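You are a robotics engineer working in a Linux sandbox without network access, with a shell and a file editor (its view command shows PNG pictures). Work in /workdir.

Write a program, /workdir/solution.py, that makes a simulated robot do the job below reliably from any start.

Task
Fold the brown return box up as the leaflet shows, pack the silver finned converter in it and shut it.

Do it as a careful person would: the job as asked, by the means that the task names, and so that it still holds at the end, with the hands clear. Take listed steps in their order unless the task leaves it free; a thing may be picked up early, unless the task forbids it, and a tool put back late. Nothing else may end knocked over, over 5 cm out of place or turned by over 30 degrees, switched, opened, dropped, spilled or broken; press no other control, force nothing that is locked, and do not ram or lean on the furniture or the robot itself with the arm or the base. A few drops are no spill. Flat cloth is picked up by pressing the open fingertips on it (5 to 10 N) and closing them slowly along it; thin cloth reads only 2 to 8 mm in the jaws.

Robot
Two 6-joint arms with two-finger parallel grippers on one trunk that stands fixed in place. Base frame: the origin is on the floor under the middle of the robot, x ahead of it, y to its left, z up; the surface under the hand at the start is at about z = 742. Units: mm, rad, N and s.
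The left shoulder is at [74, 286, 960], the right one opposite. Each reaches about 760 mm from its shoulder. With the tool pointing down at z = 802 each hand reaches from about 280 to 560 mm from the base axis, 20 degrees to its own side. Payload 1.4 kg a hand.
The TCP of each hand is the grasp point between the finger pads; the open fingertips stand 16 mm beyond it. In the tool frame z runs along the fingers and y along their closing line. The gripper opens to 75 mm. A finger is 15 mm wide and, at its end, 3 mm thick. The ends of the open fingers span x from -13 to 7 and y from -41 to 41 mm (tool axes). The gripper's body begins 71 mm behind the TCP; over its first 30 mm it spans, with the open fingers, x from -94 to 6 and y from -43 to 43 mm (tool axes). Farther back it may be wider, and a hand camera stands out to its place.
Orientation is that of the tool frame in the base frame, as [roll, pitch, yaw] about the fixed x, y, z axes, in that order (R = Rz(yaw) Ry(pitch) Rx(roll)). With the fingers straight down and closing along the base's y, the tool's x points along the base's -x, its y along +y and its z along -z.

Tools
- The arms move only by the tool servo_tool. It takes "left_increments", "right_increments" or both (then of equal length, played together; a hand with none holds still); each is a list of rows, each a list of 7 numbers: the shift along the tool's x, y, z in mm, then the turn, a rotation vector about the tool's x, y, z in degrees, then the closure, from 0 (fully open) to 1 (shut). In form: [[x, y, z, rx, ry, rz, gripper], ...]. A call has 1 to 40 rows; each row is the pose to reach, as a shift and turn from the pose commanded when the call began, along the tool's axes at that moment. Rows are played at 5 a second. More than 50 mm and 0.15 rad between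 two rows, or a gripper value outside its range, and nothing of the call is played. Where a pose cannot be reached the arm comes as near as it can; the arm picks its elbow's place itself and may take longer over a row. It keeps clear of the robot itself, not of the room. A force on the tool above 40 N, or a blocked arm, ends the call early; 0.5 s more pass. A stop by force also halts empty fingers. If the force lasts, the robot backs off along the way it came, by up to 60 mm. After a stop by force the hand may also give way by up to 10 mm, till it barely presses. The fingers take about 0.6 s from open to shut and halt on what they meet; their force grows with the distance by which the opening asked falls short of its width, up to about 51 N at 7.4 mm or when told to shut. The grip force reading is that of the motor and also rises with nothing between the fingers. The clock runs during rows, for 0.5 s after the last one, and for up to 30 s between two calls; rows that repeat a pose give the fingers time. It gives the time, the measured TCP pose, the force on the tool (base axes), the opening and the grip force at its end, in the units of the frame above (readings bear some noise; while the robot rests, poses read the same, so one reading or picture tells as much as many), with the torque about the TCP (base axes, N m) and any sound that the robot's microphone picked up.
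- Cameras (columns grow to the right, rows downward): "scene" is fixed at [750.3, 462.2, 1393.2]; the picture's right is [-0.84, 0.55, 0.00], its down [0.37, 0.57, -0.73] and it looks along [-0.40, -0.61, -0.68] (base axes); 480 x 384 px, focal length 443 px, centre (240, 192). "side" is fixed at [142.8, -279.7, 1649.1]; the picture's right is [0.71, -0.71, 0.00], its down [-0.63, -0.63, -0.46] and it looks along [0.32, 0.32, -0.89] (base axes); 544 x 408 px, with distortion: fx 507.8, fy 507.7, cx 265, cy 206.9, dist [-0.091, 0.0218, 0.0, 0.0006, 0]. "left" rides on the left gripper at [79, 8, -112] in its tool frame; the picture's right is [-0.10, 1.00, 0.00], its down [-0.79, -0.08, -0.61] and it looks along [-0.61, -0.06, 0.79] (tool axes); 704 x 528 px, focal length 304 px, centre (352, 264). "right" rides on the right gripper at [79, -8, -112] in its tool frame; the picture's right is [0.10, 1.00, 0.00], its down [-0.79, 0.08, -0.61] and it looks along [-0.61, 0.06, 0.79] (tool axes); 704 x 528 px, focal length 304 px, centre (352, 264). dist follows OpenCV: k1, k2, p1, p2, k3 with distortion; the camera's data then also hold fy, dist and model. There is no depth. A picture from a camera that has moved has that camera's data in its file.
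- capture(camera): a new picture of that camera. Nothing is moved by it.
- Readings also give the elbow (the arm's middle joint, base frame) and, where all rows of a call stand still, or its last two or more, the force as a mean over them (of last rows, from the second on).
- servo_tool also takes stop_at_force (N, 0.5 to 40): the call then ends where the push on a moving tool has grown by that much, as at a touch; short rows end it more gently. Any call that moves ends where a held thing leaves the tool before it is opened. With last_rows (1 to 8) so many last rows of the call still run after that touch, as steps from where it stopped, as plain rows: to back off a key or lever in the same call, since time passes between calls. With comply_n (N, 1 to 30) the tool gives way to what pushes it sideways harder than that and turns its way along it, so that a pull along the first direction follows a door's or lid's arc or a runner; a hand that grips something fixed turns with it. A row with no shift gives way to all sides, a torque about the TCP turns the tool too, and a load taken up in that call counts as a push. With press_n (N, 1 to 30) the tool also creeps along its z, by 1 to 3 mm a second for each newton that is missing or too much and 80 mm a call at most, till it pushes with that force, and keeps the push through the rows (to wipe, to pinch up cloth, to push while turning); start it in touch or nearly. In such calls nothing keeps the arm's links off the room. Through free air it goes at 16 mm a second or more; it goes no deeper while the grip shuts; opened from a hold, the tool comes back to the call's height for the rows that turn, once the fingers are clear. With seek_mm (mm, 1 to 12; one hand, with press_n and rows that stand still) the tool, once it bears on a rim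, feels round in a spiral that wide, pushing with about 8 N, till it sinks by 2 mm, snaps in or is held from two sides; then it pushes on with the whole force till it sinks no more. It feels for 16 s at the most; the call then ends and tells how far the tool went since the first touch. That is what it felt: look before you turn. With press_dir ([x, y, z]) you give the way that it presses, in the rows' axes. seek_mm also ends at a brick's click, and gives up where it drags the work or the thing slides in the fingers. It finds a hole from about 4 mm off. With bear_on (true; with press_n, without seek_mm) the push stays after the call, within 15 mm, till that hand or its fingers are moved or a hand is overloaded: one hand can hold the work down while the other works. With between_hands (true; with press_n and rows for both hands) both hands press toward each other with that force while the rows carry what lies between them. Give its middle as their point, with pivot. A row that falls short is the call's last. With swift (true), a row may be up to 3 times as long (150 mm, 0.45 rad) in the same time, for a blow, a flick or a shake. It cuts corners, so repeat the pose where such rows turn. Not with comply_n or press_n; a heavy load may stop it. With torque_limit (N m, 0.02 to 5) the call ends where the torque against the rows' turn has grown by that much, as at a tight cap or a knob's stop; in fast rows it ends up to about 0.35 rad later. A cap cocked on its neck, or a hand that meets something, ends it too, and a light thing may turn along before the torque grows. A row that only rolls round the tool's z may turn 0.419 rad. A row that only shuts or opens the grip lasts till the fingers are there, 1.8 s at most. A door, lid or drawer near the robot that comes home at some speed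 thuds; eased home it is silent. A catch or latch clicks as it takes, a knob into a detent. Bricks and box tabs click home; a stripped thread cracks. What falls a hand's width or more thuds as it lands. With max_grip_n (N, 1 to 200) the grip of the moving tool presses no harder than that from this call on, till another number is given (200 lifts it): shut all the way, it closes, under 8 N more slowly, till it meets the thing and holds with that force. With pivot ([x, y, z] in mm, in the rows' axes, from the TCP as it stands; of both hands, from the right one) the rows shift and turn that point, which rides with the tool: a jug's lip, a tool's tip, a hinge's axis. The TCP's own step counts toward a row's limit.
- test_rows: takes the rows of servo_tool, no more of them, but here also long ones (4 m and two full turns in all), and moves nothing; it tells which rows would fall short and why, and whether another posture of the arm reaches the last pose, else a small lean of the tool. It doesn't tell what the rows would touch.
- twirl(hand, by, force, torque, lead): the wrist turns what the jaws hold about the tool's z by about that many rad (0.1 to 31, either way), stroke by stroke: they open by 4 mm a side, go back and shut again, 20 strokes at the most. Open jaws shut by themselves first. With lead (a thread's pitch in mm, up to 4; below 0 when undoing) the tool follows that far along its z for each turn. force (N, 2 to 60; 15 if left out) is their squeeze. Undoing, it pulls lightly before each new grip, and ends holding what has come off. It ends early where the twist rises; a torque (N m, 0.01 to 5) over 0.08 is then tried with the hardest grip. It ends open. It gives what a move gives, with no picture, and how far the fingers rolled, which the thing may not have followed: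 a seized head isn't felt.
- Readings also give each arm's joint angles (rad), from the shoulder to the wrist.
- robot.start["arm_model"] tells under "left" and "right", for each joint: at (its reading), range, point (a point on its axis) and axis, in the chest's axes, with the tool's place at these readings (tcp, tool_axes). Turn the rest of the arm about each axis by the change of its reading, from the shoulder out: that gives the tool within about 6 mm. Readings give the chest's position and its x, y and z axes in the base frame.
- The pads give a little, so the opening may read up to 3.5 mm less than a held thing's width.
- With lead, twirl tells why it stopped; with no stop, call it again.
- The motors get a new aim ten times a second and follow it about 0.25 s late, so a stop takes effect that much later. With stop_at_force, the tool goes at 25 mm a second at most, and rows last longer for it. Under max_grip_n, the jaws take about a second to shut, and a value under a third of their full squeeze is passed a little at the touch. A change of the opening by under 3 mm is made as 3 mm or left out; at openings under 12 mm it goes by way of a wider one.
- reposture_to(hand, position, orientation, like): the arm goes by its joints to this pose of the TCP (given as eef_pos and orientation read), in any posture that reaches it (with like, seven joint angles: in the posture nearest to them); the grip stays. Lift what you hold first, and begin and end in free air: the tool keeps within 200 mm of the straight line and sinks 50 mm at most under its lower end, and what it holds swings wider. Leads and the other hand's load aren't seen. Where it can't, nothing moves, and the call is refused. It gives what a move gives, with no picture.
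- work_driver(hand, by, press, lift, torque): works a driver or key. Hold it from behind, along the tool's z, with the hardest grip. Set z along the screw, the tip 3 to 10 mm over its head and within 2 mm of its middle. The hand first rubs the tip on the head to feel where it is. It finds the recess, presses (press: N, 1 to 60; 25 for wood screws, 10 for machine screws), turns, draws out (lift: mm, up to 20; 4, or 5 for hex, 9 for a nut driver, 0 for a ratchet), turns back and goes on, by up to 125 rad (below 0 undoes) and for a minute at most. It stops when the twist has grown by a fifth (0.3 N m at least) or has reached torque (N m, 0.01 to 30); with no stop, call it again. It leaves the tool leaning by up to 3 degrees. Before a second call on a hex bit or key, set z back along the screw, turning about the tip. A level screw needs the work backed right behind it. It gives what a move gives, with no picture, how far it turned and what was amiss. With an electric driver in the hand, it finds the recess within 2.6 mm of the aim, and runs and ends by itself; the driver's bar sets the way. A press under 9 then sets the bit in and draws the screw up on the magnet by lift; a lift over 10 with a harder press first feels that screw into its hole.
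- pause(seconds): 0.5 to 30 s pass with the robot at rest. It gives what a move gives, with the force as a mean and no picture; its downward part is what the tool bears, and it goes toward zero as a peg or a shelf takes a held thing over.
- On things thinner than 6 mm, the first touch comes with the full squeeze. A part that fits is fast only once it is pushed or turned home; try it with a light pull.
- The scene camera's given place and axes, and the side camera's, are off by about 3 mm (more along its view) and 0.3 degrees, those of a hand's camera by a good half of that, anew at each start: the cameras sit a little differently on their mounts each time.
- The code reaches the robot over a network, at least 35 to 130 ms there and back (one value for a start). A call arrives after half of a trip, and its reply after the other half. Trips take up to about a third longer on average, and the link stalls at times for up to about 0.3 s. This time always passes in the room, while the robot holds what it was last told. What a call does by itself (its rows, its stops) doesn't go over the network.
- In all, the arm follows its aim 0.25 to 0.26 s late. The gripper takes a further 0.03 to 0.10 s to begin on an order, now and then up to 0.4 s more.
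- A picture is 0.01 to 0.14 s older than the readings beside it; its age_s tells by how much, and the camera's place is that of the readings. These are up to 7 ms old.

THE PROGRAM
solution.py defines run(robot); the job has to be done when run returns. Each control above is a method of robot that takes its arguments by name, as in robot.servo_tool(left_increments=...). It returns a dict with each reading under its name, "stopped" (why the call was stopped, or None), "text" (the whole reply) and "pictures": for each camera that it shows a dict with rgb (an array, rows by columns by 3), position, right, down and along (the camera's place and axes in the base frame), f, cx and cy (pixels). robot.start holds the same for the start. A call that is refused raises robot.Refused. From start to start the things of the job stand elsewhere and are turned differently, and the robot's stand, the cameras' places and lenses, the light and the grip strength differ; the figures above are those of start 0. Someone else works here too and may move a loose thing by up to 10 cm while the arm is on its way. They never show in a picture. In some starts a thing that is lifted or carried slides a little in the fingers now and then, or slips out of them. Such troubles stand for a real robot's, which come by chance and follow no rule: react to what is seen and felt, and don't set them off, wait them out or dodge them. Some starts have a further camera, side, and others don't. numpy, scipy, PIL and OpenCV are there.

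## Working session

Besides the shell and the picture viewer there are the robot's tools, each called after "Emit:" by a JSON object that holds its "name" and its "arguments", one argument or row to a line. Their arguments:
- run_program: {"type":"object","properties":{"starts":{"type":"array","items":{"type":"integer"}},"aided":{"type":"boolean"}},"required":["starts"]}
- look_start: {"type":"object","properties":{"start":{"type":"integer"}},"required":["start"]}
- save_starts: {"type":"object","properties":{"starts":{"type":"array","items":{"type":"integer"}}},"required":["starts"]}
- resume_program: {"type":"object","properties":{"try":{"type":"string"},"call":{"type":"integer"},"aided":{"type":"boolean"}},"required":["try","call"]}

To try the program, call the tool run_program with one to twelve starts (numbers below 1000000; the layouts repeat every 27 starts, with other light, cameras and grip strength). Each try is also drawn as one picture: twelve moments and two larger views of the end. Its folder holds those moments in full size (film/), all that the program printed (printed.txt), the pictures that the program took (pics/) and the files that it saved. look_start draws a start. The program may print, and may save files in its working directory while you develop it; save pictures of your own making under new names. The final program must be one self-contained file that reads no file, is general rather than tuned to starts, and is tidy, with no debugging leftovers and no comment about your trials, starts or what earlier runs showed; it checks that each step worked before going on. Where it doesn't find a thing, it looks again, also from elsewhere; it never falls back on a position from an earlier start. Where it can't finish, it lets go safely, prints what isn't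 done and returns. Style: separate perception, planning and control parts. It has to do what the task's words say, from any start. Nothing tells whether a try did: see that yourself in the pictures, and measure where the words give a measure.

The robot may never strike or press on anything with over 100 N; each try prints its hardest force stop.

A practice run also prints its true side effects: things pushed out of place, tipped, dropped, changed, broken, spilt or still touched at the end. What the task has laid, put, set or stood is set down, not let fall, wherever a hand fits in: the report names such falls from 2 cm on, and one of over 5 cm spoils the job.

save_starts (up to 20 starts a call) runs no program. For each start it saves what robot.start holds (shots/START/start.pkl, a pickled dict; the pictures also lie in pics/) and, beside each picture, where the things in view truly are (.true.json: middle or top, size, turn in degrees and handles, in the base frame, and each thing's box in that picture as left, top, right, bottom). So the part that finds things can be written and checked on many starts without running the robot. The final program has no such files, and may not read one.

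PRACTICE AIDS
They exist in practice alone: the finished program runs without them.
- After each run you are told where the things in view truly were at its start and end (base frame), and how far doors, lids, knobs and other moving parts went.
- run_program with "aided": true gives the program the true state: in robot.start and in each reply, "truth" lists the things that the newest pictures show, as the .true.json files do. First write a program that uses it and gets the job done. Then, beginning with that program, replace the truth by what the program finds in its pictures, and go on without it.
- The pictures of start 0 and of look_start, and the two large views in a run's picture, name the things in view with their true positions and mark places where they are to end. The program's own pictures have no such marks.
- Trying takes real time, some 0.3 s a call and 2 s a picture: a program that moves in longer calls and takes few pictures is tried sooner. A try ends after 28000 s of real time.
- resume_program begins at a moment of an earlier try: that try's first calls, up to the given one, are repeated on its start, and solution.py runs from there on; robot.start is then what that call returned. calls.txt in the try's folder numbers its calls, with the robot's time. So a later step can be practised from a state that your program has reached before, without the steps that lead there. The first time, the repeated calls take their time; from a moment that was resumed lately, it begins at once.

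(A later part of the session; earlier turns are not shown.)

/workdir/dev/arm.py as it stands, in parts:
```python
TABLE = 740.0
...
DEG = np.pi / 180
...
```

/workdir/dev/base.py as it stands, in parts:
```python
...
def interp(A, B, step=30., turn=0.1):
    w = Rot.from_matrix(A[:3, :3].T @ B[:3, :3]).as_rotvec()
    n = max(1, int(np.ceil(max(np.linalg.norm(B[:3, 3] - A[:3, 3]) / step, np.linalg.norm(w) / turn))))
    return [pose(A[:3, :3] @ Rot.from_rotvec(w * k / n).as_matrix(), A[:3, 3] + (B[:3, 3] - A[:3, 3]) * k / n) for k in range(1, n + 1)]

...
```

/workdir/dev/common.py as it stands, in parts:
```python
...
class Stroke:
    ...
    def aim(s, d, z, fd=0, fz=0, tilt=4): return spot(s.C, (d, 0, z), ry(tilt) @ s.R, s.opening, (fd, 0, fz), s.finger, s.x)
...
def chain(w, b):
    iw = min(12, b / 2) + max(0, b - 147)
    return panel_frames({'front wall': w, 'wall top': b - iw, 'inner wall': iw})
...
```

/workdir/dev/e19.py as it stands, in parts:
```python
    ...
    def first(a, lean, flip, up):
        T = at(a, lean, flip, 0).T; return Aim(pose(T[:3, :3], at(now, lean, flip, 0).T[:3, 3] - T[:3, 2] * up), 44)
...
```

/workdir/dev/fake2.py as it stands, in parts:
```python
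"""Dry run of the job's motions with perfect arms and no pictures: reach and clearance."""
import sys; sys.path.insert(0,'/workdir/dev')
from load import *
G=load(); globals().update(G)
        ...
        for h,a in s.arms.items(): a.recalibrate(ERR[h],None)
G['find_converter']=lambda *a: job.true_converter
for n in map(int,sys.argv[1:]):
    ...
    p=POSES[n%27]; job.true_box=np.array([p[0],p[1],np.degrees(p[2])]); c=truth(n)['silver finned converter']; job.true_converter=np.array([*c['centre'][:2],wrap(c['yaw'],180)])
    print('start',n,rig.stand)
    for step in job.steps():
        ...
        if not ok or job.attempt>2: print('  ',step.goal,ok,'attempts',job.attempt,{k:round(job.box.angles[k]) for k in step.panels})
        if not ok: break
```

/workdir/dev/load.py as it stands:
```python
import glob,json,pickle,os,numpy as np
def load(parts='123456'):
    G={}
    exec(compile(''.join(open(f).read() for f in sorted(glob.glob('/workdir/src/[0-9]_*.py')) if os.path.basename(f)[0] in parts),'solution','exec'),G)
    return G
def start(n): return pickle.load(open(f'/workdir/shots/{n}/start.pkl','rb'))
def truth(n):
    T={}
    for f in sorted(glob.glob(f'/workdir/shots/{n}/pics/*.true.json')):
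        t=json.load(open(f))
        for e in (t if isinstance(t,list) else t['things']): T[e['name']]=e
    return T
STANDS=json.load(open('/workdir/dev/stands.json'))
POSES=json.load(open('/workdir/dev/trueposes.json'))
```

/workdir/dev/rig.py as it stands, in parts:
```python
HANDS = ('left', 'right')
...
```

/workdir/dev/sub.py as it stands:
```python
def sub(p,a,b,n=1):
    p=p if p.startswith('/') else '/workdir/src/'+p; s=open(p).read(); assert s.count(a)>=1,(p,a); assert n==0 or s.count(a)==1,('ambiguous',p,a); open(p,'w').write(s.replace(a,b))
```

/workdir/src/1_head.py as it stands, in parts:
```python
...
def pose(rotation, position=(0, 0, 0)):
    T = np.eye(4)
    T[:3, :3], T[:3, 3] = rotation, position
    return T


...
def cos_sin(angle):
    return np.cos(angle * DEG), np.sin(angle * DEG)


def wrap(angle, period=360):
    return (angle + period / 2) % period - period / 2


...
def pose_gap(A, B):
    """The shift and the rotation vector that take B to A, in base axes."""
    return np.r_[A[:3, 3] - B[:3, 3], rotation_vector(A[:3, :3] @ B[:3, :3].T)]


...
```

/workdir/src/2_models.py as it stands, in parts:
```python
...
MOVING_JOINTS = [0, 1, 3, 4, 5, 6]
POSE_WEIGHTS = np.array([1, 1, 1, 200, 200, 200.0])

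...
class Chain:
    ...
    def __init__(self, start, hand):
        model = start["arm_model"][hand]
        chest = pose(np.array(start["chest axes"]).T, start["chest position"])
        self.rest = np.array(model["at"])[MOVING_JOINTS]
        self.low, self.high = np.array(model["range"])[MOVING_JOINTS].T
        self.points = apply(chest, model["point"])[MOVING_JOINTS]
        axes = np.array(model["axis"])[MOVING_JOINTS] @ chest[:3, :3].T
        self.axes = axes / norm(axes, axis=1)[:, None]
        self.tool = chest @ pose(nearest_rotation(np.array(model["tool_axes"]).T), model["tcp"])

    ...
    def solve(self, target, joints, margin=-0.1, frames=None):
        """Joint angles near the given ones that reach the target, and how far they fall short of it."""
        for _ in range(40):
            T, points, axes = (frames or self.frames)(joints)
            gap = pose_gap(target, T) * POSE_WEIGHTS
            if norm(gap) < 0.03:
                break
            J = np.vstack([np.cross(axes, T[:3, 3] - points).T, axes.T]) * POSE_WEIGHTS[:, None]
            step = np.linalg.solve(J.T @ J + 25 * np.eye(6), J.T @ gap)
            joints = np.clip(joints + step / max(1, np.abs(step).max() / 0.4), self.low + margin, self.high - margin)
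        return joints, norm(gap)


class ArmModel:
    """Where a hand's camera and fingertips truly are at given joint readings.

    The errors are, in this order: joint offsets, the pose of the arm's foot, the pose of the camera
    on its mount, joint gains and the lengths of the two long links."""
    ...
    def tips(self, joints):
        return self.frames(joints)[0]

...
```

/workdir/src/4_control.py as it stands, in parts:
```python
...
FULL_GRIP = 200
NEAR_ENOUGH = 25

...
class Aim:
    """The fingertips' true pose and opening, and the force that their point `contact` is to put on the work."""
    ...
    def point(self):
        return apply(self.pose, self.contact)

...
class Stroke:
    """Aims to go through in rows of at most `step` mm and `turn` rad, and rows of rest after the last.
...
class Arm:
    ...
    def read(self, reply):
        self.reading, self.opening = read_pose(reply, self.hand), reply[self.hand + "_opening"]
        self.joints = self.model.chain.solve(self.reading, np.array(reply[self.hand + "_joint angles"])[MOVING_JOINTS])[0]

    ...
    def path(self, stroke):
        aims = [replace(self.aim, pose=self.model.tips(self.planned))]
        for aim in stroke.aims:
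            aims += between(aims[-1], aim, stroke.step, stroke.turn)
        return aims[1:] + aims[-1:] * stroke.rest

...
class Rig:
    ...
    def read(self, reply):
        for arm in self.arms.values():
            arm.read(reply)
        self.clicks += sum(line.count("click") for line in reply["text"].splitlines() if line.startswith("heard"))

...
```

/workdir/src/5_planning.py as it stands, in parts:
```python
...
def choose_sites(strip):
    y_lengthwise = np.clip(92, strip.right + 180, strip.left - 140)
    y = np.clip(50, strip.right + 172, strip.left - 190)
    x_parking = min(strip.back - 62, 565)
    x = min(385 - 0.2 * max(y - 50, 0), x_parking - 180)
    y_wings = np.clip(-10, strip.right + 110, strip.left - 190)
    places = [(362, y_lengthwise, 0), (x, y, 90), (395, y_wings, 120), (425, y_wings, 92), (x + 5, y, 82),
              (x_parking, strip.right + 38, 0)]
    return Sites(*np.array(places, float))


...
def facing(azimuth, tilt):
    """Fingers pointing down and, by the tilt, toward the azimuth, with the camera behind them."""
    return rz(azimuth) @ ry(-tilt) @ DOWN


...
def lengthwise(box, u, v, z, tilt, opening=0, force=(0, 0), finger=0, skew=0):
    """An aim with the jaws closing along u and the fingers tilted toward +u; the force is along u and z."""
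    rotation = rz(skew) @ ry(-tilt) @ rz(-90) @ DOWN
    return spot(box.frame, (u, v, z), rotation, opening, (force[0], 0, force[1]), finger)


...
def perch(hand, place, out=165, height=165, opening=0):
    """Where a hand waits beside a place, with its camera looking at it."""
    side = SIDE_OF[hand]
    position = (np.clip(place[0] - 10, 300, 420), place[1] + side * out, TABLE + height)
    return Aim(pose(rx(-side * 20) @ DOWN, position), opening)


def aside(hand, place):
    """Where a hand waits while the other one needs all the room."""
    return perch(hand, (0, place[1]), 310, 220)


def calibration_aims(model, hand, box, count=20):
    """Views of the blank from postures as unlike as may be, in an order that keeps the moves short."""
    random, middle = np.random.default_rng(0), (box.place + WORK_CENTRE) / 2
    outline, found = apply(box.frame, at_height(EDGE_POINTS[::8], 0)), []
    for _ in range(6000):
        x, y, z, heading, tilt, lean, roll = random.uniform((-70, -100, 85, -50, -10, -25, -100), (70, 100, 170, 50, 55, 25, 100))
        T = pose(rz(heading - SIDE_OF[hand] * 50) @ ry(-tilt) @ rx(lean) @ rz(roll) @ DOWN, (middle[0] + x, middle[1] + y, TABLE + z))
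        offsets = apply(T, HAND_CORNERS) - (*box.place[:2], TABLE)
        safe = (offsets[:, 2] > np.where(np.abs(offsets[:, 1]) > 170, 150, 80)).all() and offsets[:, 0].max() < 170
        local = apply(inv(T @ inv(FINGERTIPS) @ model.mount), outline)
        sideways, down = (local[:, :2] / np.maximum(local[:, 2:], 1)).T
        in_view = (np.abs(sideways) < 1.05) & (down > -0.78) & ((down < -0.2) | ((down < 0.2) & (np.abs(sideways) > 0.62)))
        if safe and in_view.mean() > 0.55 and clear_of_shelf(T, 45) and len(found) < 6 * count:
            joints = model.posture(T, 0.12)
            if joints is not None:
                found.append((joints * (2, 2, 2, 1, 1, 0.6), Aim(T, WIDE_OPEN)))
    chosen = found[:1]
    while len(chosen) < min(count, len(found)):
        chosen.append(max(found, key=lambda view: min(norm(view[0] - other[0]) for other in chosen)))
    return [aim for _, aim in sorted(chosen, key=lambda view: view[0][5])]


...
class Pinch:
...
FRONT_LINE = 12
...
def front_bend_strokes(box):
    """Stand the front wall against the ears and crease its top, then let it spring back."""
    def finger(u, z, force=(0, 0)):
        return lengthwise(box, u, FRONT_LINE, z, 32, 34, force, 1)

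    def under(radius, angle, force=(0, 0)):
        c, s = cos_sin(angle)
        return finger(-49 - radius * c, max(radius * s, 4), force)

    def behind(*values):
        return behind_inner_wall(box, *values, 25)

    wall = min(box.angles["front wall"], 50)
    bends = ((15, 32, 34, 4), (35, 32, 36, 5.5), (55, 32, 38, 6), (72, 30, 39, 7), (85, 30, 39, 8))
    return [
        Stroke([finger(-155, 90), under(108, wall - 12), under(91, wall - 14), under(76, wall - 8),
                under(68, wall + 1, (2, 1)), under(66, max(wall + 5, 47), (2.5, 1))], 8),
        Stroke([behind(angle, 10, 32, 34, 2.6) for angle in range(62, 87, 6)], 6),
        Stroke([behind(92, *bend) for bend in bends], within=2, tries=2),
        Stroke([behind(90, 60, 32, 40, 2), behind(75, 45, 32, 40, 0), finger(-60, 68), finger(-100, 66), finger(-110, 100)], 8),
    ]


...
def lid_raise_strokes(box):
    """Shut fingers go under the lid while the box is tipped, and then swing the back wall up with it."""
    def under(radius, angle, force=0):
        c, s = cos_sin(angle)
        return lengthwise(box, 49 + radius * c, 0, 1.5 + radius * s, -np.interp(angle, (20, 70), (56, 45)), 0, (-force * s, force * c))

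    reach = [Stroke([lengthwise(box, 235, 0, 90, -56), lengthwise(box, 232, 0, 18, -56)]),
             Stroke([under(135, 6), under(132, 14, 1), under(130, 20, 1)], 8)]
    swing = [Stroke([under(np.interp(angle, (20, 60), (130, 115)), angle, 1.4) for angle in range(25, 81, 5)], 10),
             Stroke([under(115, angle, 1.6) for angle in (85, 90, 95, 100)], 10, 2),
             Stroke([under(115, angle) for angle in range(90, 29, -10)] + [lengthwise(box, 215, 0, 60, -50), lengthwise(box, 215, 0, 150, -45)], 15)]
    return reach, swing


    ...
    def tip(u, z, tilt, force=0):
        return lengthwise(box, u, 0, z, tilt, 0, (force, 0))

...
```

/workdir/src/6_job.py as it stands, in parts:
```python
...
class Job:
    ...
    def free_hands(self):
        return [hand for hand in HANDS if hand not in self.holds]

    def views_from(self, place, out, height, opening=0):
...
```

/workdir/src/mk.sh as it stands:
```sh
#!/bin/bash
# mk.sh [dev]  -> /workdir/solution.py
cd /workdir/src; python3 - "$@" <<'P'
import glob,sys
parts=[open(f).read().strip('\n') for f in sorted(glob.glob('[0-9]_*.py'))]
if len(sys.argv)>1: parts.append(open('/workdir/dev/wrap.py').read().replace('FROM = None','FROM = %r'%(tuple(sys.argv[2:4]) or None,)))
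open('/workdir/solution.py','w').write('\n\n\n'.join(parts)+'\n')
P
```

```bash
cd /workdir; cat > /tmp/t4.py <<'E'
import sys; sys.path.insert(0,'/workdir/dev')
src=open('/workdir/dev/fake2.py').read().replace("G['find_converter']=","""
_solve=ArmModel.solve
def solve(self,target,joints,margin,tolerance=.5):
    j,short=self.chain.solve(target,joints,margin,self.frames)
    if tolerance>1 and short>=tolerance and not solve.n>5:
        solve.n+=1; print('  IK',np.round(target[:3,3]),'z',np.round(target[:3,2],2),'from',np.round(joints/DEG),'to',np.round(j/DEG),'short %.0f'%short,np.round(pose_gap(target,self.tips(j))*POSE_WEIGHTS))
    return j if short<tolerance else None
solve.n=0; ArmModel.solve=solve
G['find_converter']=""").replace("    print('start',n,rig.stand)","    print('start',n,rig.stand); solve.n=2; c=job.models['left'].chain; print(np.round(c.low/DEG),np.round(c.high/DEG))").replace("        if not ok: break","        if not ok or solve.n>2: break")
exec(src)
E
python3 /tmp/t4.py 0 4 6 8 20 2>&1 | uniq | grep -v "^Try\|^Draw" | cut -c1-220
```

```text
start 0 [200, -250]
[-148.  -88.    2.  -88.    2. -118.] [173. 118. 175.  88. 178. 118.]
  IK [465.  69. 804.] z [-0.05  0.16 -0.99] from [ 36.  74.  28.  86.  95. -47.] to [ 36.  77.  19.  87.  95. -47.] short 25 [-16.  11.   3.   9.  13.   0.]
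  IK [453.  71. 778.] z [-0.1   0.14 -0.98] from [ 34.  78.  25.  85.  93. -31.] to [ 34.  82.  15.  87.  93. -31.] short 29 [-18.  12.   5.  10.  15.   0.]
  IK [457.  66. 823.] z [-0.1   0.14 -0.98] from [ 35.  81.  10.  87.  93. -30.] to [ 35.  80.  10.  87.  93. -30.] short 29 [-35.  24.  12.  26.  37.   0.]
  IK [457.  66. 823.] z [-0.1   0.14 -0.98] from [ 35.  81.  10.  87.  93. -30.] to [ 35.  80.  10.  87.  93. -30.] short 29 [-35.  24.  12.  26.  37.   0.]
   fold in the right back ear False attempts 3 {'right back ear': -70}
start 4 [150, -100]
[-148.  -88.    2.  -88.    2. -118.] [173. 118. 175.  88. 178. 118.]
  IK [300. 478. 960.] z [ 0.   -0.34 -0.94] from [ 0. 52. 57. 57. 90.  0.] to [-40.  26.  76.  86.  75. -42.] short 28 [-16. -14.   6. -11.  13.  -0.]
  IK [300. 478. 960.] z [ 0.   -0.34 -0.94] from [  0.  52.  57.  57.  90. -92.] to [-40.  26.  76.  86.  75. -42.] short 28 [-16. -14.   6. -11.  13.  -0.]
  IK [300. 478. 960.] z [ 0.   -0.34 -0.94] from [ 0. 52. 57. 57. 90. 92.] to [-40.  26.  76.  86.  75. -42.] short 28 [-16. -14.   6. -11.  13.  -0.]
  IK [300. 478. 960.] z [ 0.   -0.34 -0.94] from [ 0. 52. 57. 57. 90.  0.] to [-40.  26.  76.  86.  75. -42.] short 28 [-16. -14.   6. -11.  13.  -0.]
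   find the blank and calibrate the arms on it False attempts 3 {}
start 6 [300, -100]
[-148.  -88.    2.  -88.    2. -118.] [173. 118. 175.  88. 178. 118.]
  IK [300. 498. 960.] z [ 0.   -0.34 -0.94] from [ 0. 52. 57. 57. 90.  0.] to [-43.  30.  70.  86.  75. -44.] short 43 [-25. -23.   8. -18.  20.  -0.]
  IK [300. 498. 960.] z [ 0.   -0.34 -0.94] from [  0.  52.  57.  57.  90. -92.] to [-43.  30.  70.  86.  75. -44.] short 43 [-25. -23.   8. -18.  20.  -0.]
  IK [300. 498. 960.] z [ 0.   -0.34 -0.94] from [ 0. 52. 57. 57. 90. 92.] to [-43.  30.  70.  86.  75. -44.] short 43 [-25. -23.   8. -18.  20.  -0.]
  IK [300. 498. 960.] z [ 0.   -0.34 -0.94] from [ 0. 52. 57. 57. 90.  0.] to [-43.  30.  70.  86.  75. -44.] short 43 [-25. -23.   8. -18.  20.  -0.]
   put the converter out of the way False attempts 6 {}
start 8 [150, -150]
[-148.  -88.    2.  -88.    2. -118.] [173. 118. 175.  88. 178. 118.]
   !! find the blank and calibrate {'short': (-6, 'lhop', [-6, 316, 220])}
   !! put the converter out of the {'short': (-6, 'lhop', [-6, 316, 220])}
  IK [458.  38. 812.] z [-0.26  0.04 -0.97] from [ 27.  70.  35.  87.  85. 107.] to [ 27.  72.  27.  87.  86. 107.] short 49 [-34.  17.   2.  14.  27.  -0.]
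  IK [458.  38. 812.] z [-0.26  0.04 -0.97] from [ 27.  70.  35.  87.  85. 107.] to [ 27.  72.  27.  87.  86. 107.] short 49 [-34.  17.   2.  14.  27.  -0.]
  IK [458.  38. 812.] z [-0.26  0.04 -0.97] from [ 27.  70.  35.  87.  85. 107.] to [ 27.  72.  27.  87.  86. 107.] short 49 [-34.  17.   2.  14.  27.  -0.]
  IK [458.  38. 812.] z [-0.26  0.04 -0.97] from [ 27.  70.  35.  87.  85. 107.] to [ 27.  72.  27.  87.  86. 107.] short 49 [-34.  17.   2.  14.  27.  -0.]
   !! turn the box crosswise {'short': (-20, 'lrun', [90, -53, 105])}
   turn the box crosswise False attempts 5 {}
start 20 [150, -150]
[-148.  -88.    2.  -88.    2. -118.] [173. 118. 175.  88. 178. 118.]
  IK [335. -56. 863.] z [-0.24 -0.24 -0.94] from [42. 57. 54. 87. 91. -3.] to [42. 58. 47. 87. 91. -3.] short 43 [-23. -21.  13. -18.  20.  -0.]
  IK [335. -56. 863.] z [-0.24 -0.24 -0.94] from [42. 57. 53. 87. 91. -3.] to [42. 58. 47. 87. 91. -3.] short 43 [-23. -21.  13. -18.  20.  -0.]
  IK [335. -56. 863.] z [-0.24 -0.24 -0.94] from [42. 57. 53. 87. 91. -3.] to [42. 58. 47. 87. 91. -3.] short 43 [-23. -21.  13. -18.  20.  -0.]
```

```bash
cd /workdir; python3 - <<'E'
import sys; sys.path.insert(0,'/workdir/dev')
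from sub import sub
sub('2_models.py','''            step = np.linalg.solve(J.T @ J + 25 * np.eye(6), J.T @ gap)
            joints = np.clip(joints + step / max(1, np.abs(step).max() / 0.4), self.low + margin, self.high - margin)
''','''            step = np.linalg.solve(J.T @ J + 25 * np.eye(6), J.T @ gap)
            blocked = np.where(step > 0, joints >= high, joints <= low)
            if blocked.any():
                J[:, blocked] = 0
                step = np.linalg.solve(J.T @ J + 400 * np.eye(6), J.T @ gap)
                if norm(step) < 1e-4:
                    break
            joints = np.clip(joints + step / max(1, np.abs(step).max() / 0.4), low, high)
''')
sub('2_models.py','''        for _ in range(40):
            T, points''','''        low, high = self.low + margin, self.high - margin
        joints = np.clip(joints, low, high)
        for _ in range(40):
            T, points''')
sub('4_control.py','NEAR_ENOUGH = 25','NEAR_ENOUGH = 45')
sub('5_planning.py','''    return perch(hand, (0, place[1]), 310, 220)''','''    return Aim(pose(facing(0, 15), (320, place[1] + SIDE_OF[hand] * 300, TABLE + 220)), 0)''')
sub('5_planning.py','strip.right + 172','strip.right + 180')
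E
(python3 dev/fake2.py 0 1 2 4 6 8 9 > /tmp/f1.txt 2>&1 & python3 dev/fake2.py 12 14 20 22 23 25 26 > /tmp/f2.txt 2>&1; wait); cat /tmp/f1.txt /tmp/f2.txt | uniq | cut -c1-200 | head -90
```

```text
start 0 [200, -250]
Trying to fold in the right back ear: a panel is out of reach.
   !! fold in the right back ear {'short': (-5, 'lrun', [72, -81, 75])}
   fold in the right back ear False attempts 3 {'right back ear': 7}
start 1 [200, -200]
   !! put the converter out of the {'short': (-7, 'rrun', [113, -286, 124])}
start 2 [250, -150]
start 4 [150, -100]
   !! find the blank and calibrate {'hands': (-21, 'lhop', [-106, -92, 129])}
   !! crease the front wall's top {'scenery': (2, 'rrun', [-94, 12, 48])}
   !! raise the back wall {'scenery': (7, 'lrun', [232, 0, 18])}
start 6 [300, -100]
   !! find the blank and calibrate {'hands': (-12, 'lhop', [-8, -137, 159])}
   !! put the converter out of the {'scenery': (9, 'rrun', [191, -176, 4])}
   !! pack the converter {'scenery': (1, 'rrun', [-115, -205, 4])}
start 8 [150, -150]
   !! turn the box crosswise {'short': (-6, 'lrun', [96, -54, 72])}
   !! raise the back wall {'scenery': (7, 'lrun', [171, 0, 46])}
start 9 [250, -150]
start 12 [150, -100]
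   !! crease the front wall's top {'scenery': (2, 'rrun', [-94, 12, 48])}
   !! raise the back wall {'scenery': (7, 'lrun', [232, 0, 18])}
start 14 [150, -100]
   !! put the converter out of the {'scenery': (8, 'lrun', [-228, -78, 4])}
   !! crease the front wall's top {'scenery': (2, 'rrun', [-94, 12, 48])}
   !! raise the back wall {'scenery': (7, 'lrun', [232, 0, 18])}
start 20 [150, -150]
   !! put the converter out of the {'short': (-11, 'rrun', [111, -142, 123])}
   !! turn the box crosswise {'short': (-6, 'lrun', [96, -54, 72])}
   !! raise the back wall {'scenery': (7, 'lrun', [171, 0, 46])}
start 22 [150, -100]
   !! crease the front wall's top {'scenery': (2, 'rrun', [-94, 12, 48])}
   !! raise the back wall {'scenery': (7, 'lrun', [232, 0, 18])}
start 23 [200, -100]
   !! crease the front wall's top {'scenery': (2, 'rrun', [-94, 12, 48])}
start 25 [250, -200]
   !! put the converter out of the {'short': (-7, 'rrun', [201, -133, 124])}
start 26 [150, -50]
Trying to find the blank and calibrate the arms on it: the right hand cannot reach there.
   !! find the blank and calibrate {'hands': (-1, 'lhop', [-26, -6, 200])}
   find the blank and calibrate the arms on it False attempts 3 {}
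```

```bash
cd /workdir; python3 - <<'E'
import sys; sys.path.insert(0,'/workdir/dev')
from sub import sub
sub('5_planning.py','''    y_lengthwise = np.clip(92, strip.right + 180, strip.left - 140)
    y = np.clip(50, strip.right + 180, strip.left - 190)
    x_parking = min(strip.back - 62, 565)
    x = min(385 - 0.2 * max(y - 50, 0), x_parking - 180)
''','''    y_lengthwise = np.clip(92, strip.right + 190, strip.left - 140)
    y = np.clip(62, strip.right + 175, strip.left - 125)
    x_parking = min(strip.back - 62, 560)
    x = min(365, x_parking - 180)
''')
sub('5_planning.py','(x_parking, strip.right + 38, 0)','(x_parking, strip.right + 47, 0)')
sub('5_planning.py','''    def finger(u, z, force=(0, 0)):
        return lengthwise(box, u, FRONT_LINE, z, 32, 34, force, 1)

    def under(radius, angle, force=(0, 0)):
        c, s = cos_sin(angle)
        return finger(-49 - radius * c, max(radius * s, 4), force)
''','''    def finger(u, z, force=(0, 0), opening=34):
        return lengthwise(box, u, FRONT_LINE, z, 32, opening, force, 1)

    def under(radius, angle, force=(0, 0)):
        c, s = cos_sin(angle)
        return finger(-49 - radius * c, max(radius * s, 12), force, 34 if radius < 70 else 14)
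''')
sub('5_planning.py','Stroke([finger(-155, 90), under','Stroke([finger(-155, 90, opening=14), under')
sub('5_planning.py','''    def under(radius, angle, force=0):
        c, s = cos_sin(angle)
        return lengthwise(box, 49 + radius * c, 0, 1.5 + radius * s, -np.interp(angle, (20, 70), (56, 45)), 0, (-force * s, force * c))

    reach = [Stroke([lengthwise(box, 235, 0, 90, -56), lengthwise(box, 232, 0, 18, -56)]),''','''    def tip(u, z, tilt, force=(0, 0)):
        return lengthwise(box, u, 0, z, -tilt, 0, force, skew=np.interp(u, (60, 160), (0, 18)))

    def under(radius, angle, force=0):
        c, s = cos_sin(angle)
        return tip(49 + radius * c, 1.5 + radius * s, np.interp(angle, (20, 70), (56, 45)), (-force * s, force * c))

    reach = [Stroke([tip(235, 90, 56), tip(232, 18, 56)]),''')
sub('5_planning.py','[lengthwise(box, 215, 0, 60, -50), lengthwise(box, 215, 0, 150, -45)]','[tip(215, 60, 50), tip(215, 150, 45)]')
sub('5_planning.py','''        safe = (offsets[:, 2] > np.where(np.abs(offsets[:, 1]) > 170, 150, 80)).all() and offsets[:, 0].max() < 170
''','''        high_enough = (offsets[:, 2] > np.where(np.abs(offsets[:, 1]) > 170, 150, 80)).all()
        safe = high_enough and offsets[:, 0].max() < 170 and (SIDE_OF[hand] * offsets[:, 1]).min() > -150
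''')
E
(python3 dev/fake2.py 0 1 2 4 6 8 9 > /tmp/f1.txt 2>&1 & python3 /tmp/t4.py 12 14 20 22 23 25 26 > /tmp/f2.txt 2>&1; wait); cat /tmp/f1.txt /tmp/f2.txt | uniq | grep -v "^\[" | cut -c1-200 | head -90
```

```text
start 0 [200, -250]
   !! fold the right wing {'scenery': (7, 'lhop', [153, -122, 98])}
start 1 [200, -200]
   !! put the converter out of the {'short': (-5, 'rrun', [110, -276, 124])}
start 2 [250, -150]
start 4 [150, -100]
start 6 [300, -100]
   !! pack the converter {'scenery': (9, 'rrun', [-99, -212, 4])}
start 8 [150, -150]
start 9 [250, -150]
start 12 [150, -100]
start 14 [150, -100]
   !! put the converter out of the {'scenery': (8, 'lrun', [-228, -78, 4])}
start 20 [150, -150]
   !! put the converter out of the {'short': (-11, 'rrun', [111, -142, 123])}
start 22 [150, -100]
start 23 [200, -100]
start 25 [250, -200]
   !! put the converter out of the {'short': (-4, 'rrun', [194, -126, 124])}
start 26 [150, -50]
  IK [415.  92. 898.] z [ 0.25  0.48 -0.84] from [ 48.  72.   3.  82.  84. -32.] to [ 48.  72.   3.  83.  82. -32.] short 45 [-18. -18. -11.  26. -24.  -2.]
Trying to find the blank and calibrate the arms on it: the right hand cannot reach there.
  IK [415.  92. 898.] z [ 0.25  0.48 -0.84] from [ 48.  72.   3.  82.  84. -32.] to [ 48.  72.   3.  83.  82. -32.] short 45 [-18. -18. -11.  26. -24.  -2.]
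Trying to find the blank and calibrate the arms on it: the right hand cannot reach there.
  IK [415.  92. 898.] z [ 0.25  0.48 -0.84] from [ 48.  72.   3.  82.  84. -32.] to [ 48.  72.   3.  83.  82. -32.] short 45 [-18. -18. -11.  26. -24.  -2.]
Trying to find the blank and calibrate the arms on it: the right hand cannot reach there.
  IK [415.  92. 898.] z [ 0.25  0.48 -0.84] from [ 48.  72.   3.  82.  84. -32.] to [ 48.  72.   3.  83.  82. -32.] short 45 [-18. -18. -11.  26. -24.  -2.]
Trying to find the blank and calibrate the arms on it: the right hand cannot reach there.
   !! find the blank and calibrate {'hands': (-1, 'lhop', [-26, -6, 200])}
   find the blank and calibrate the arms on it False attempts 3 {}
```

```bash
cd /workdir; python3 - <<'E'
import sys; sys.path.insert(0,'/workdir/dev')
from sub import sub
sub('5_planning.py','strip.right + 110, strip.left - 190','strip.right + 110, strip.left - 220')
sub('2_models.py','''        self.points = apply''','''        self.low[2] = max(self.low[2], LEAST_ELBOW_BEND)
        self.points = apply''')
sub('2_models.py','POSE_WEIGHTS =','LEAST_ELBOW_BEND = 0.2\nPOSE_WEIGHTS =')
sub('6_job.py','''        return [hand for hand in HANDS if hand not in self.holds]
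''','''        """The hands that hold nothing; the one that reaches farther across comes first."""
        return sorted(set(HANDS) - set(self.holds), key=lambda hand: SIDE_OF[hand] * (self.arms[hand].aim.point[1] - self.box.place[1]))
''')
E
(python3 dev/fake2.py 0 3 5 7 10 11 13  > /tmp/f1.txt 2>&1 & python3 /tmp/t4.py 26 15 16 17 18 19 21 24 > /tmp/f2.txt 2>&1; wait); cat /tmp/f1.txt /tmp/f2.txt | uniq | grep -v "^\[" | cut -c1-200 | head -90; src/mk.sh dev
```

```text
start 0 [200, -250]
   !! fold the left wing {'box': (11, 'lhop', [144, 118, 108])}
start 3 [200, -150]
start 5 [250, -150]
start 7 [200, -200]
start 10 [150, -150]
start 11 [200, -200]
start 13 [150, -150]
start 26 [150, -50]
start 15 [250, -150]
start 16 [200, -150]
start 17 [150, -100]
start 18 [250, -150]
start 19 [150, -150]
start 21 [150, -100]
start 24 [200, -100]
   !! put the converter out of the {'scenery': (7, 'rrun', [-47, -222, 4])}
```

Emit:
{"name": "run_program", "arguments": {
  "starts": [1],
  "aided": true
}}

```text
start 1: the program ran to its end; ended at 477 s after 288 calls; force stops 2, the hardest at 40 N; side effects: none; picture: runs/064_start1/film.png
truly, at the start (base frame, mm): brown return box middle [386.0, 92.0, 741.0], turned -77.0 degrees; silver finned converter middle [328.0, -132.0, 752.0], turned 17.0 degrees; brown return box inside top [387.0, 93.0, 743.0], turned -77.0 degrees; brown return box left side middle [364.0, 191.0, 741.0], turned to 0.0 degrees (shut 90.0, open 0.0); brown return box left front ear middle [296.0, 175.0, 741.0], turned to -0.0 degrees (shut 90.0, open 0.0); brown return box right front ear middle [340.0, -21.0, 741.0], turned to -0.0 degrees (shut 90.0, open 0.0); brown return box left back ear middle [430.0,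 205.0, 741.0], turned to 0.0 degrees (shut 90.0, open 0.0); brown return box front wall middle [319.0, 77.0, 741.0], turned to -0.0 degrees (shut 90.0, open 0.0); brown return box wall top middle [297.0, 73.0, 741.0], turned to -0.0 degrees (shut 90.0, open 0.0); brown return box back wall middle [452.0, 107.0, 741.0], turned to 0.0 degrees (shut 90.0, open 0.0); brown return box inner wall middle [276.0, 68.0, 741.0], turned to 0.0 degrees (shut 90.0, open 0.0); brown return box right side middle [408.0, -6.0, 741.0], turned to 0.0 degrees (shut 90.0, open 0.0); brown return box left lid wing middle [497.0, 209.0, 741.0], turned to 0.0 degrees (shut 90.0, open 0.0); brown return box lid middle [514.0, 121.0, 741.0], turned to 0.0 degrees (shut 90.0, open 0.0); burnt fan middle [279.0, -280.0, 754.0], turned -96.0 degrees; tray middle [410.0, -260.0, 754.0], turned -90.0 degrees
truly, at the end (base frame, mm): brown return box middle [360.0, 105.0, 741.0], turned -83.0 degrees; silver finned converter middle [555.0, -154.0, 752.0], turned 1.0 degrees; brown return box inside top [362.0, 105.0, 743.0], turned -83.0 degrees; brown return box left side middle [350.0, 192.0, 759.0], turned to 69.7 degrees (shut 90.0, open 0.0); brown return box right side middle [372.0, 5.0, 744.0], turned to 6.2 degrees (shut 90.0, open 0.0); brown return box right front ear middle [303.0, -3.0, 744.0], turned to 0.4 degrees (shut 90.0, open 0.0); brown return box left back ear middle [417.0, 200.0, 759.0], turned to -1.0 degrees (shut 90.0, open 0.0); brown return box left front ear middle [281.0, 184.0, 759.0], turned to -1.0 degrees (shut 90.0, open 0.0); black test lead middle [395.0, 373.0, 744.0]; brown return box right back ear middle [439.0, 13.0, 744.0], turned to 0.5 degrees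 (shut 90.0, open 0.0); brown return box left lid wing middle [482.0, 210.0, 742.0], turned to 0.0 degrees (shut 90.0, open 0.0); brown return box front wall middle [292.0, 97.0, 742.0], turned to 0.6 degrees (shut 90.0, open 0.0); brown return box wall top middle [270.0, 94.0, 742.0], turned to -0.0 degrees (shut 90.0, open 0.0); brown return box right lid wing middle [503.0, 31.0, 742.0], turned to 0.1 degrees (shut 90.0, open 0.0); brown return box back wall middle [428.0, 113.0, 742.0], turned to 0.1 degrees (shut 90.0, open 0.0); brown return box inner wall middle [248.0, 92.0, 742.0], turned to -0.0 degrees (shut 90.0, open 0.0)
truly, parts that move: brown return box left side turns from 90 (shut) to 0 (open) degrees: 0 at the start, 0 to 136 on the way, 69.7 at the end; brown return box left front ear turns from 90 (shut) to 0 (open) degrees: -0 at the start, -3.2 to -0 on the way, -1 at the end; brown return box right front ear turns from 90 (shut) to 0 (open) degrees: -0 at the start, -0 to 0.4 on the way, 0.4 at the end; brown return box left back ear turns from 90 (shut) to 0 (open) degrees: 0 at the start, -3.3 to 0.3 on the way, -1 at the end; brown return box front wall turns from 90 (shut) to 0 (open) degrees: -0 at the start, -0 to 0.7 on the way, 0.6 at the end; brown return box wall top turns from 90 (shut) to 0 (open) degrees: -0 at the start, -0 to -0 on the way, -0 at the end; brown return box back wall turns from 90 (shut) to 0 (open) degrees: 0 at the start, 0 to 0.3 on the way, 0.1 at the end; brown return box inner wall turns from 90 (shut) to 0 (open) degrees: 0 at the start, 0 to 0 on the way, -0 at the end
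12) [362.9, 92.9, 7.2] misfit 0.05 err [2.9, 6.9, 1.5] ls 56/70 rs 0/0 
  look 17 (call 224) [363.7, 97.4, 7.5] misfit 0.04 err [2.7, 5.2, 1.2] ls 56/70 rs 0/6 
   STOP call 228 stopped in row 7 (left hand): the force on the tool passed its limit at 40 N (the readings are from after the 
Trying to fold up the right side: stopped in row 7 (left hand): the force on the tool passed its limit at 40 N (the readings are from after the stop); the commanded pose is now the measured one.
  look 18 (call 238) [366.7, 97.0, 6.0] misfit 0.02 err [5.7, -1.2, -1.0] ls 56/70 rs 1/4 
  look 19 (call 241) [366.4, 95.2, 6.2] misfit 0.01 err [5.4, -3.0, -0.8] ls 56/70 rs 3/4 
  look 20 (call 245) [365.6, 106.5, 8.9] misfit 0.06 err [4.6, 8.3, 1.8] ls 56/70 rs 0/4 
   call 249 right hand out of reach, approached as far as the arm can: row 9 (row 9: the arm would meet the other arm; short by 8.0 mm and 0.0
Trying to fold up the right side: the right hand was kept from its path.
   call 252 right hand out of reach, approached as far as the arm can: row 1 (row 1: the arm would meet the other arm; short by 5.0 mm and 0.0
Drawing back the right hand: the right hand was kept from its path.
   call 255 right hand out of reach, approached as far as the arm can: row 1 (row 1: the arm would meet the other arm; short by 6.0 mm and 0.0
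Drawing back the right hand: the right hand was kept from its path.
   call 258 right hand out of reach, approached as far as the arm can: row 1 (row 1: the arm would meet the other arm; short by 6.0 mm and 0.0
Drawing back the right hand: the right hand was kept from its path.
  look 21 (call 265) [367.4, 97.8, 6.6] misfit 0.01 err [6.0, -1.0, -0.2] ls 56/70 rs 3/5 
  look 22 (call 270) [366.7, 95.6, 6.3] misfit 0.01 err [5.3, -3.2, -0.5] ls 56/70 rs 1/5 
  look 23 (call 274) [363.8, 103.6, 8.2] misfit 0.05 err [2.4, 4.8, 1.4] ls 56/70 rs 0/5 
   STOP call 278 stopped in row 9 (left hand): the force on the tool passed its limit at 40 N (the readings are from after the 
   call 278 right hand out of reach, approached as far as the arm can: row 9 (row 9: the arm would meet the other arm; short by 20.0 mm and 0.
Trying to fold up the right side: stopped in row 9 (left hand): the force on the tool passed its limit at 40 N (the readings are from after the stop); the commanded pose is now the measured one.
  look 24 (call 288) [366.0, 103.3, 5.9] misfit 0.01 err [5.8, -1.5, -0.7] ls 56/70 rs 6/6 
== 4 fold up the right side: FAILED, attempts 3, call 288, t 477
```

```bash
cd /workdir; head -c 4500 runs/064_start1/printed.txt | cut -c1-220
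```

```text
  sightings 42 misses [2.0, 3.9, 54.1]
  strip [202.3, 692.3, -201.8, 238.2] {'left': [-0.3, 0.0, -0.1, -2.2, -2.0, 0.4, -0.0, 1.6, 13.5], 'right': [-1.5, -0.0, 0.5, -0.7, -3.3, 0.9, 1.8, -0.1, 13.0]}
  look 1 (call 100) [390.5, 89.2, 11.9] misfit 0.01 err [4.5, -3.2, -0.7]  
== 0 find the blank and calibrate the arms on it: ok, attempts 1, call 100, t 165
  converter 2 [325.4, -143.6, 16.0] score 3.02 true ([328.0, -132.0, 752.0], 17.0, 0)
  converter 3 [325.9, -133.5, 17.0] score 3.21 true ([328.0, -132.0, 752.0], 17.0, 0)
  converter 4 [411.7, -129.0, 45.0] score 2.78 true ([411.0, -114.0, 752.0], 45.0, 0)
  look 5 (call 129) [390.5, 91.0, 11.8] misfit 0.01 err [4.5, -1.4, -0.9]  
  converter 6 [418.4, -130.1, 43.0] score 2.82 true ([411.0, -114.0, 752.0], 45.0, 0)
  converter 7 [409.1, -111.2, 44.0] score 3.18 true ([411.0, -114.0, 752.0], 45.0, 0)
  converter 8 [557.5, -167.1, -1.0] score 2.82 true ([555.0, -154.0, 752.0], 1.0, 0)
  look 9 (call 160) [390.8, 91.4, 11.8] misfit 0.01 err [4.8, -1.0, -0.9]  
== 1 put the converter out of the way: ok, attempts 2, call 160, t 266
  look 10 (call 171) [365.0, 90.9, 6.0] misfit 0.01 err [4.4, -0.9, -0.6]  
  look 11 (call 182) [362.3, 92.0, 4.5] misfit 0.01 err [3.7, -0.2, -0.8]  
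== 2 lay the blank straight: ok, attempts 2, call 182, t 306
  look 12 (call 185) [362.3, 92.0, 4.8] misfit 0.01 err [3.7, -0.2, -0.4] ls 0/0 
  look 13 (call 189) [358.9, 84.5, 4.5] misfit 0.05 err [0.3, -7.7, -0.8] ls 0/0 
  look 14 (call 201) [360.0, 77.8, 4.9] misfit 0.05 err [0.0, -6.2, -0.8] ls 56/70 
== 3 fold up the left side: ok, attempts 1, call 201, t 338
  look 15 (call 208) [366.0, 81.7, 4.9] misfit 0.02 err [6.0, -4.3, -0.7] ls 56/70 rs 0/0 
  look 16 (call 212) [362.9, 92.9, 7.2] misfit 0.05 err [2.9, 6.9, 1.5] ls 56/70 rs 0/0 
  look 17 (call 224) [363.7, 97.4, 7.5] misfit 0.04 err [2.7, 5.2, 1.2] ls 56/70 rs 0/6 
   STOP call 228 stopped in row 7 (left hand): the force on the tool passed its limit at 40 N (the readings are from after the 
Trying to fold up the right side: stopped in row 7 (left hand): the force on the tool passed its limit at 40 N (the readings are from after the stop); the commanded pose is now the measured one.
  look 18 (call 238) [366.7, 97.0, 6.0] misfit 0.02 err [5.7, -1.2, -1.0] ls 56/70 rs 1/4 
  look 19 (call 241) [366.4, 95.2, 6.2] misfit 0.01 err [5.4, -3.0, -0.8] ls 56/70 rs 3/4 
  look 20 (call 245) [365.6, 106.5, 8.9] misfit 0.06 err [4.6, 8.3, 1.8] ls 56/70 rs 0/4 
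   call 249 right hand out of reach, approached as far as the arm can: row 9 (row 9: the arm would meet the other arm; short by 8.0 mm and 0.0
Trying to fold up the right side: the right hand was kept from its path.
   call 252 right hand out of reach, approached as far as the arm can: row 1 (row 1: the arm would meet the other arm; short by 5.0 mm and 0.0
Drawing back the right hand: the right hand was kept from its path.
   call 255 right hand out of reach, approached as far as the arm can: row 1 (row 1: the arm would meet the other arm; short by 6.0 mm and 0.0
Drawing back the right hand: the right hand was kept from its path.
   call 258 right hand out of reach, approached as far as the arm can: row 1 (row 1: the arm would meet the other arm; short by 6.0 mm and 0.0
Drawing back the right hand: the right hand was kept from its path.
  look 21 (call 265) [367.4, 97.8, 6.6] misfit 0.01 err [6.0, -1.0, -0.2] ls 56/70 rs 3/5 
  look 22 (call 270) [366.7, 95.6, 6.3] misfit 0.01 err [5.3, -3.2, -0.5] ls 56/70 rs 1/5 
  look 23 (call 274) [363.8, 103.6, 8.2] misfit 0.05 err [2.4, 4.8, 1.4] ls 56/70 rs 0/5 
   STOP call 278 stopped in row 9 (left hand): the force on the tool passed its limit at 40 N (the readings are from after the 
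   call 278 right hand out of reach, approached as far as the arm can: row 9 (row 9: the arm would meet the other arm; short by 20.0 mm and 0.
Trying to fold up the right side: stopped in row 9 (left hand): the force on the tool passed its limit at 40 N (the readings are from after the stop); the commanded pose is now the measured one.
  look 24 (call 288) [366.0, 103.3, 5.9] misfit 0.01 err [5.8, -1.5, -0.7] ls 56/70 rs 6/6 
== 4 fold up the right side: FAILED, attempts 3, call 288, t 477
```

```bash
cd /workdir; awk '$1>=183 && $1<=232' runs/064_start1/trace.txt | cut -c1-170; grep -n "hold\|push\|lift\|top\|seat" runs/040_start1/printed.txt runs/04[0-4]_start1/printed.txt runs/02[0-2]_start1/printed.txt | head -20 | cut -c1-220
```

```text
183 right aim [0.0, -42.0, 70.0] is [2.0, -43.0, 73.0] open 45.1 F[-0.5, -0.2, 0.7] | [358.6, 92.2, 5.3] 
186 right aim [-0.0, -42.0, 14.0] is [3.0, -42.0, 16.0] open 45.1 F[-0.6, 0.0, 1.0] | [358.6, 92.2, 5.3] 
187 right aim [-0.0, -42.0, 3.0] is [-1.0, -47.0, 3.0] open 44.8 F[-1.6, -1.1, 22.2] | [358.6, 92.2, 5.3] 
190 left aim [-0.0, 130.0, 70.0] is [1.0, 130.0, 71.0] open 29.4 F[0.2, 0.4, 0.5] | [358.6, 92.2, 5.3] 
191 left aim [0.0, 129.0, 14.0] is [1.0, 128.0, 14.0] open 29.4 F[0.0, 0.3, 1.4] | [358.6, 92.2, 5.3] 
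192 left aim [0.0, 127.0, 1.0] is [1.0, 127.0, -0.0] open 29.4 F[-0.2, 0.6, 2.1] | [358.6, 92.2, 5.3] 
193 left aim [0.0, 117.0, 0.0] is [-1.0, 116.0, -0.0] open 30.8 F[-5.4, 14.5, 4.4] | [360.0, 84.6, 5.5] 
194 left aim [-0.0, 111.0, 22.0] is [12.0, 48.0, 30.0] open 29.4 F[0.7, 0.2, -1.3] | [360.0, 84.0, 5.7] ls7
195 left aim [-0.0, 130.0, 16.0] is [0.0, 128.0, 18.0] open 29.4 F[0.1, -1.1, -0.1] | [360.0, 84.0, 5.7] ls7
196 left aim [-0.0, 124.0, 1.0] is [-0.0, 128.0, 0.0] open 29.4 F[0.0, 1.5, 2.8] | [360.0, 84.0, 5.7] ls7
197 left aim [-0.0, 57.0, 19.0] is [-2.0, 58.0, 23.0] open 29.4 F[-1.9, 3.0, 5.9] | [360.0, 84.0, 5.7] ls136 lfe-3 lbe-3
198 left aim [0.0, 100.0, 75.0] is [-2.0, 100.0, 73.0] open 29.4 F[-0.3, -0.2, -1.5] | [360.0, 84.0, 5.7] ls70
199 left aim [3.0, 165.0, 165.0] is [-0.0, 164.0, 161.0] open 0.0 F[-0.5, -1.5, -0.8] | [360.0, 84.0, 5.7] ls70
202 right aim [3.0, -28.0, 3.0] is [4.0, -30.0, 5.0] open 45.1 F[0.4, -0.9, -0.9] | [360.0, 86.0, 5.7] ls70
203 right aim [3.0, -28.0, 3.0] is [4.0, -30.0, 4.0] open 45.1 F[1.8, 0.4, 0.4] | [360.0, 86.0, 5.7] ls70
204 right aim [0.0, -52.0, 105.0] is [-1.0, -53.0, 100.0] open 45.1 F[-1.3, -1.2, -2.3] | [360.0, 86.0, 5.7] ls70
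205 right aim [-24.0, -164.0, 165.0] is [-25.0, -163.0, 163.0] open 0.0 F[-0.4, -0.1, -0.9] | [360.0, 86.0, 5.7] ls70
206 left aim [0.0, 42.0, 70.0] is [1.0, 42.0, 71.0] open 45.1 F[0.1, 0.5, -0.1] | [360.0, 86.0, 5.7] ls70
209 left aim [0.0, 42.0, 14.0] is [1.0, 42.0, 16.0] open 45.1 F[0.4, -0.7, 2.3] | [360.0, 86.0, 5.7] ls70
210 left aim [0.0, 42.0, 3.0] is [-4.0, 45.0, 1.0] open 45.1 F[-1.1, -0.1, 22.4] | [360.0, 86.0, 5.7] ls70
213 right aim [0.0, -130.0, 70.0] is [-2.0, -131.0, 72.0] open 30.5 F[-3.2, -2.2, 0.4] | [360.0, 86.0, 5.7] ls70
214 right aim [0.0, -128.0, 14.0] is [3.0, -128.0, 19.0] open 30.5 F[1.2, -0.2, 1.1] | [360.0, 86.0, 5.7] ls70
215 right aim [0.0, -126.0, 1.0] is [-2.0, -130.0, 2.0] open 30.5 F[-0.3, -1.1, 1.9] | [360.0, 86.0, 5.7] ls70
216 right aim [0.0, -116.0, 0.0] is [1.0, -120.0, 2.0] open 31.6 F[0.9, -14.3, 2.4] | [360.4, 91.8, 6.1] ls70
217 right aim [0.0, -111.0, 22.0] is [2.0, -116.0, 16.0] open 31.4 F[2.0, -11.8, -0.3] | [360.8, 92.8, 6.4] ls70 rs22
218 right aim [0.0, -130.0, 16.0] is [0.0, -129.0, 14.0] open 30.5 F[2.0, 1.8, 0.3] | [360.8, 92.8, 6.4] ls70 rs5
219 right aim [0.0, -124.0, 1.0] is [-1.0, -128.0, 2.0] open 30.5 F[1.8, -1.2, 3.1] | [360.8, 92.8, 6.4] ls70 rs5
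220 right aim [0.0, -57.0, 19.0] is [-3.0, -55.0, 15.0] open 30.5 F[-2.3, -1.7, 0.2] | [360.8, 92.8, 6.4] ls70 rs6
221 right aim [0.0, -100.0, 75.0] is [-1.0, -99.0, 71.0] open 30.5 F[0.1, 0.6, -0.9] | [361.0, 92.4, 6.4] ls70 rs6
222 right aim [-31.0, -162.0, 165.0] is [-31.0, -159.0, 163.0] open 0.0 F[1.3, 0.2, -0.5] | [361.0, 92.2, 6.4] ls70 rs6
225 right aim [0.0, -130.0, 70.0] is [-2.0, -131.0, 72.0] open 30.0 F[-2.0, -2.6, -0.2] | [361.0, 92.2, 6.4] ls70 rs6
226 right aim [0.0, -128.0, 14.0] is [-0.0, -130.0, 18.0] open 30.0 F[0.4, -0.4, 0.3] | [361.0, 92.2, 6.4] ls70 rs6
227 right aim [0.0, -126.0, 1.0] is [-2.0, -130.0, 2.0] open 30.0 F[-2.3, -2.3, 2.5] | [361.0, 92.2, 6.4] ls70
228 right aim [-1.0, -107.0, 4.0] is [-1.0, -107.0, 4.0] open 30.0 F[0.7, 0.7, 1.1] | [361.2, 98.8, 7.1] ls70 rs4
229 right aim [-1.0, -107.0, 4.0] is [1.0, -104.0, 4.0] open 30.0 F[0.7, 0.7, 0.0] | [361.2, 98.4, 6.9] ls70 rs4
230 right aim [-1.0, -107.0, 4.0] is [1.0, -104.0, 4.0] open 30.0 F[0.2, 1.2, 0.1] | [361.2, 98.4, 6.9] ls70 rs4
231 right aim [-1.0, -109.0, 105.0] is [-2.0, -107.0, 99.0] open 30.0 F[-4.1, -2.4, -2.0] | [361.2, 98.2, 7.1] ls70 rs4
232 left aim [2.0, 31.0, 5.0] is [2.0, 31.0, 5.0] open 45.1 F[0.3, 1.0, 0.9] | [361.2, 98.0, 7.0] ls70 rs4
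runs/040_start1/printed.txt:1:hold l 149.8 74.2 3.4 F 0.4 -0.8 -15.7 |ls=70 rs=69 lfe=-1 lbe=-1| 366 89 6 0
runs/040_start1/printed.txt:12:hold r 150.0 -73.5 4.2 F 0.2 0.1 -15.5 |rbe=-66| 361 88 4 0
runs/040_start1/printed.txt:33:hold l 38.0 9.9 4.5 F -1.6 -0.0 -27.7 |ls=82 rs=83 lbe=-52 rbe=-62 bw=1| 383 61 90 0
runs/040_start1/printed.txt:34:push r -127.0 10.0 0.9 F 11.6 0.2 -3.3 || 383 62 91 0
runs/040_start1/printed.txt:35:lift r -119.2 9.3 28.9 F 9.7 0.0 -0.1 |rbe=-63 fw=12 wt=12 iw=11| 384 62 91 0
runs/040_start1/printed.txt:36:lift r -99.2 9.1 57.0 F 3.9 0.1 0.1 |lbe=-52 fw=38| 
runs/040_start1/printed.txt:37:lift r -55.7 10.5 66.7 F 2.2 0.3 0.1 |lfe=87 rfe=87 fw=78 wt=7 iw=6| 
runs/040_start1/printed.txt:1:hold l 149.8 74.2 3.4 F 0.4 -0.8 -15.7 |ls=70 rs=69 lfe=-1 lbe=-1| 366 89 6 0
runs/040_start1/printed.txt:12:hold r 150.0 -73.5 4.2 F 0.2 0.1 -15.5 |rbe=-66| 361 88 4 0
runs/040_start1/printed.txt:33:hold l 38.0 9.9 4.5 F -1.6 -0.0 -27.7 |ls=82 rs=83 lbe=-52 rbe=-62 bw=1| 383 61 90 0
runs/040_start1/printed.txt:34:push r -127.0 10.0 0.9 F 11.6 0.2 -3.3 || 383 62 91 0
runs/040_start1/printed.txt:35:lift r -119.2 9.3 28.9 F 9.7 0.0 -0.1 |rbe=-63 fw=12 wt=12 iw=11| 384 62 91 0
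runs/040_start1/printed.txt:36:lift r -99.2 9.1 57.0 F 3.9 0.1 0.1 |lbe=-52 fw=38| 
runs/040_start1/printed.txt:37:lift r -55.7 10.5 66.7 F 2.2 0.3 0.1 |lfe=87 rfe=87 fw=78 wt=7 iw=6| 
runs/041_start1/printed.txt:1:seat r -87.7 12.8 51.6 F 0.6 -0.1 0.8 |ls=82 rs=83 lfe=84 rfe=85 lbe=-52 rbe=-63 fw=54 bw=1 wt=2 iw=2| 384 62 91 0
runs/042_start1/printed.txt:1:seat r -88.1 12.4 51.7 F 0.6 0.0 0.3 |ls=82 rs=83 lfe=84 rfe=85 lbe=-52 rbe=-63 fw=54 bw=1 wt=2 iw=2| 384 62 91 0
runs/044_start1/printed.txt:11:push 14.8 r -42.1 11.7 4.6 F -0.7 -0.1 -7.3 || 384 62 91 0
runs/044_start1/printed.txt:13:push 9.0 r -44.7 11.9 4.4 F -0.3 0.0 -14.9 |bw=2 wt=77 iw=104| 384 62 91 0
runs/020_start1/printed.txt:9:hold r -61.4 -286.2 78.0 F 2.9 14.0 -48.7 || 354 96 10 0
runs/020_start1/printed.txt:10:STOPPED stopped in row 6 (left hand): the force on the tool passed its limit at 42 N (the readings are from after the stop); the commanded pose is now the measured one
```

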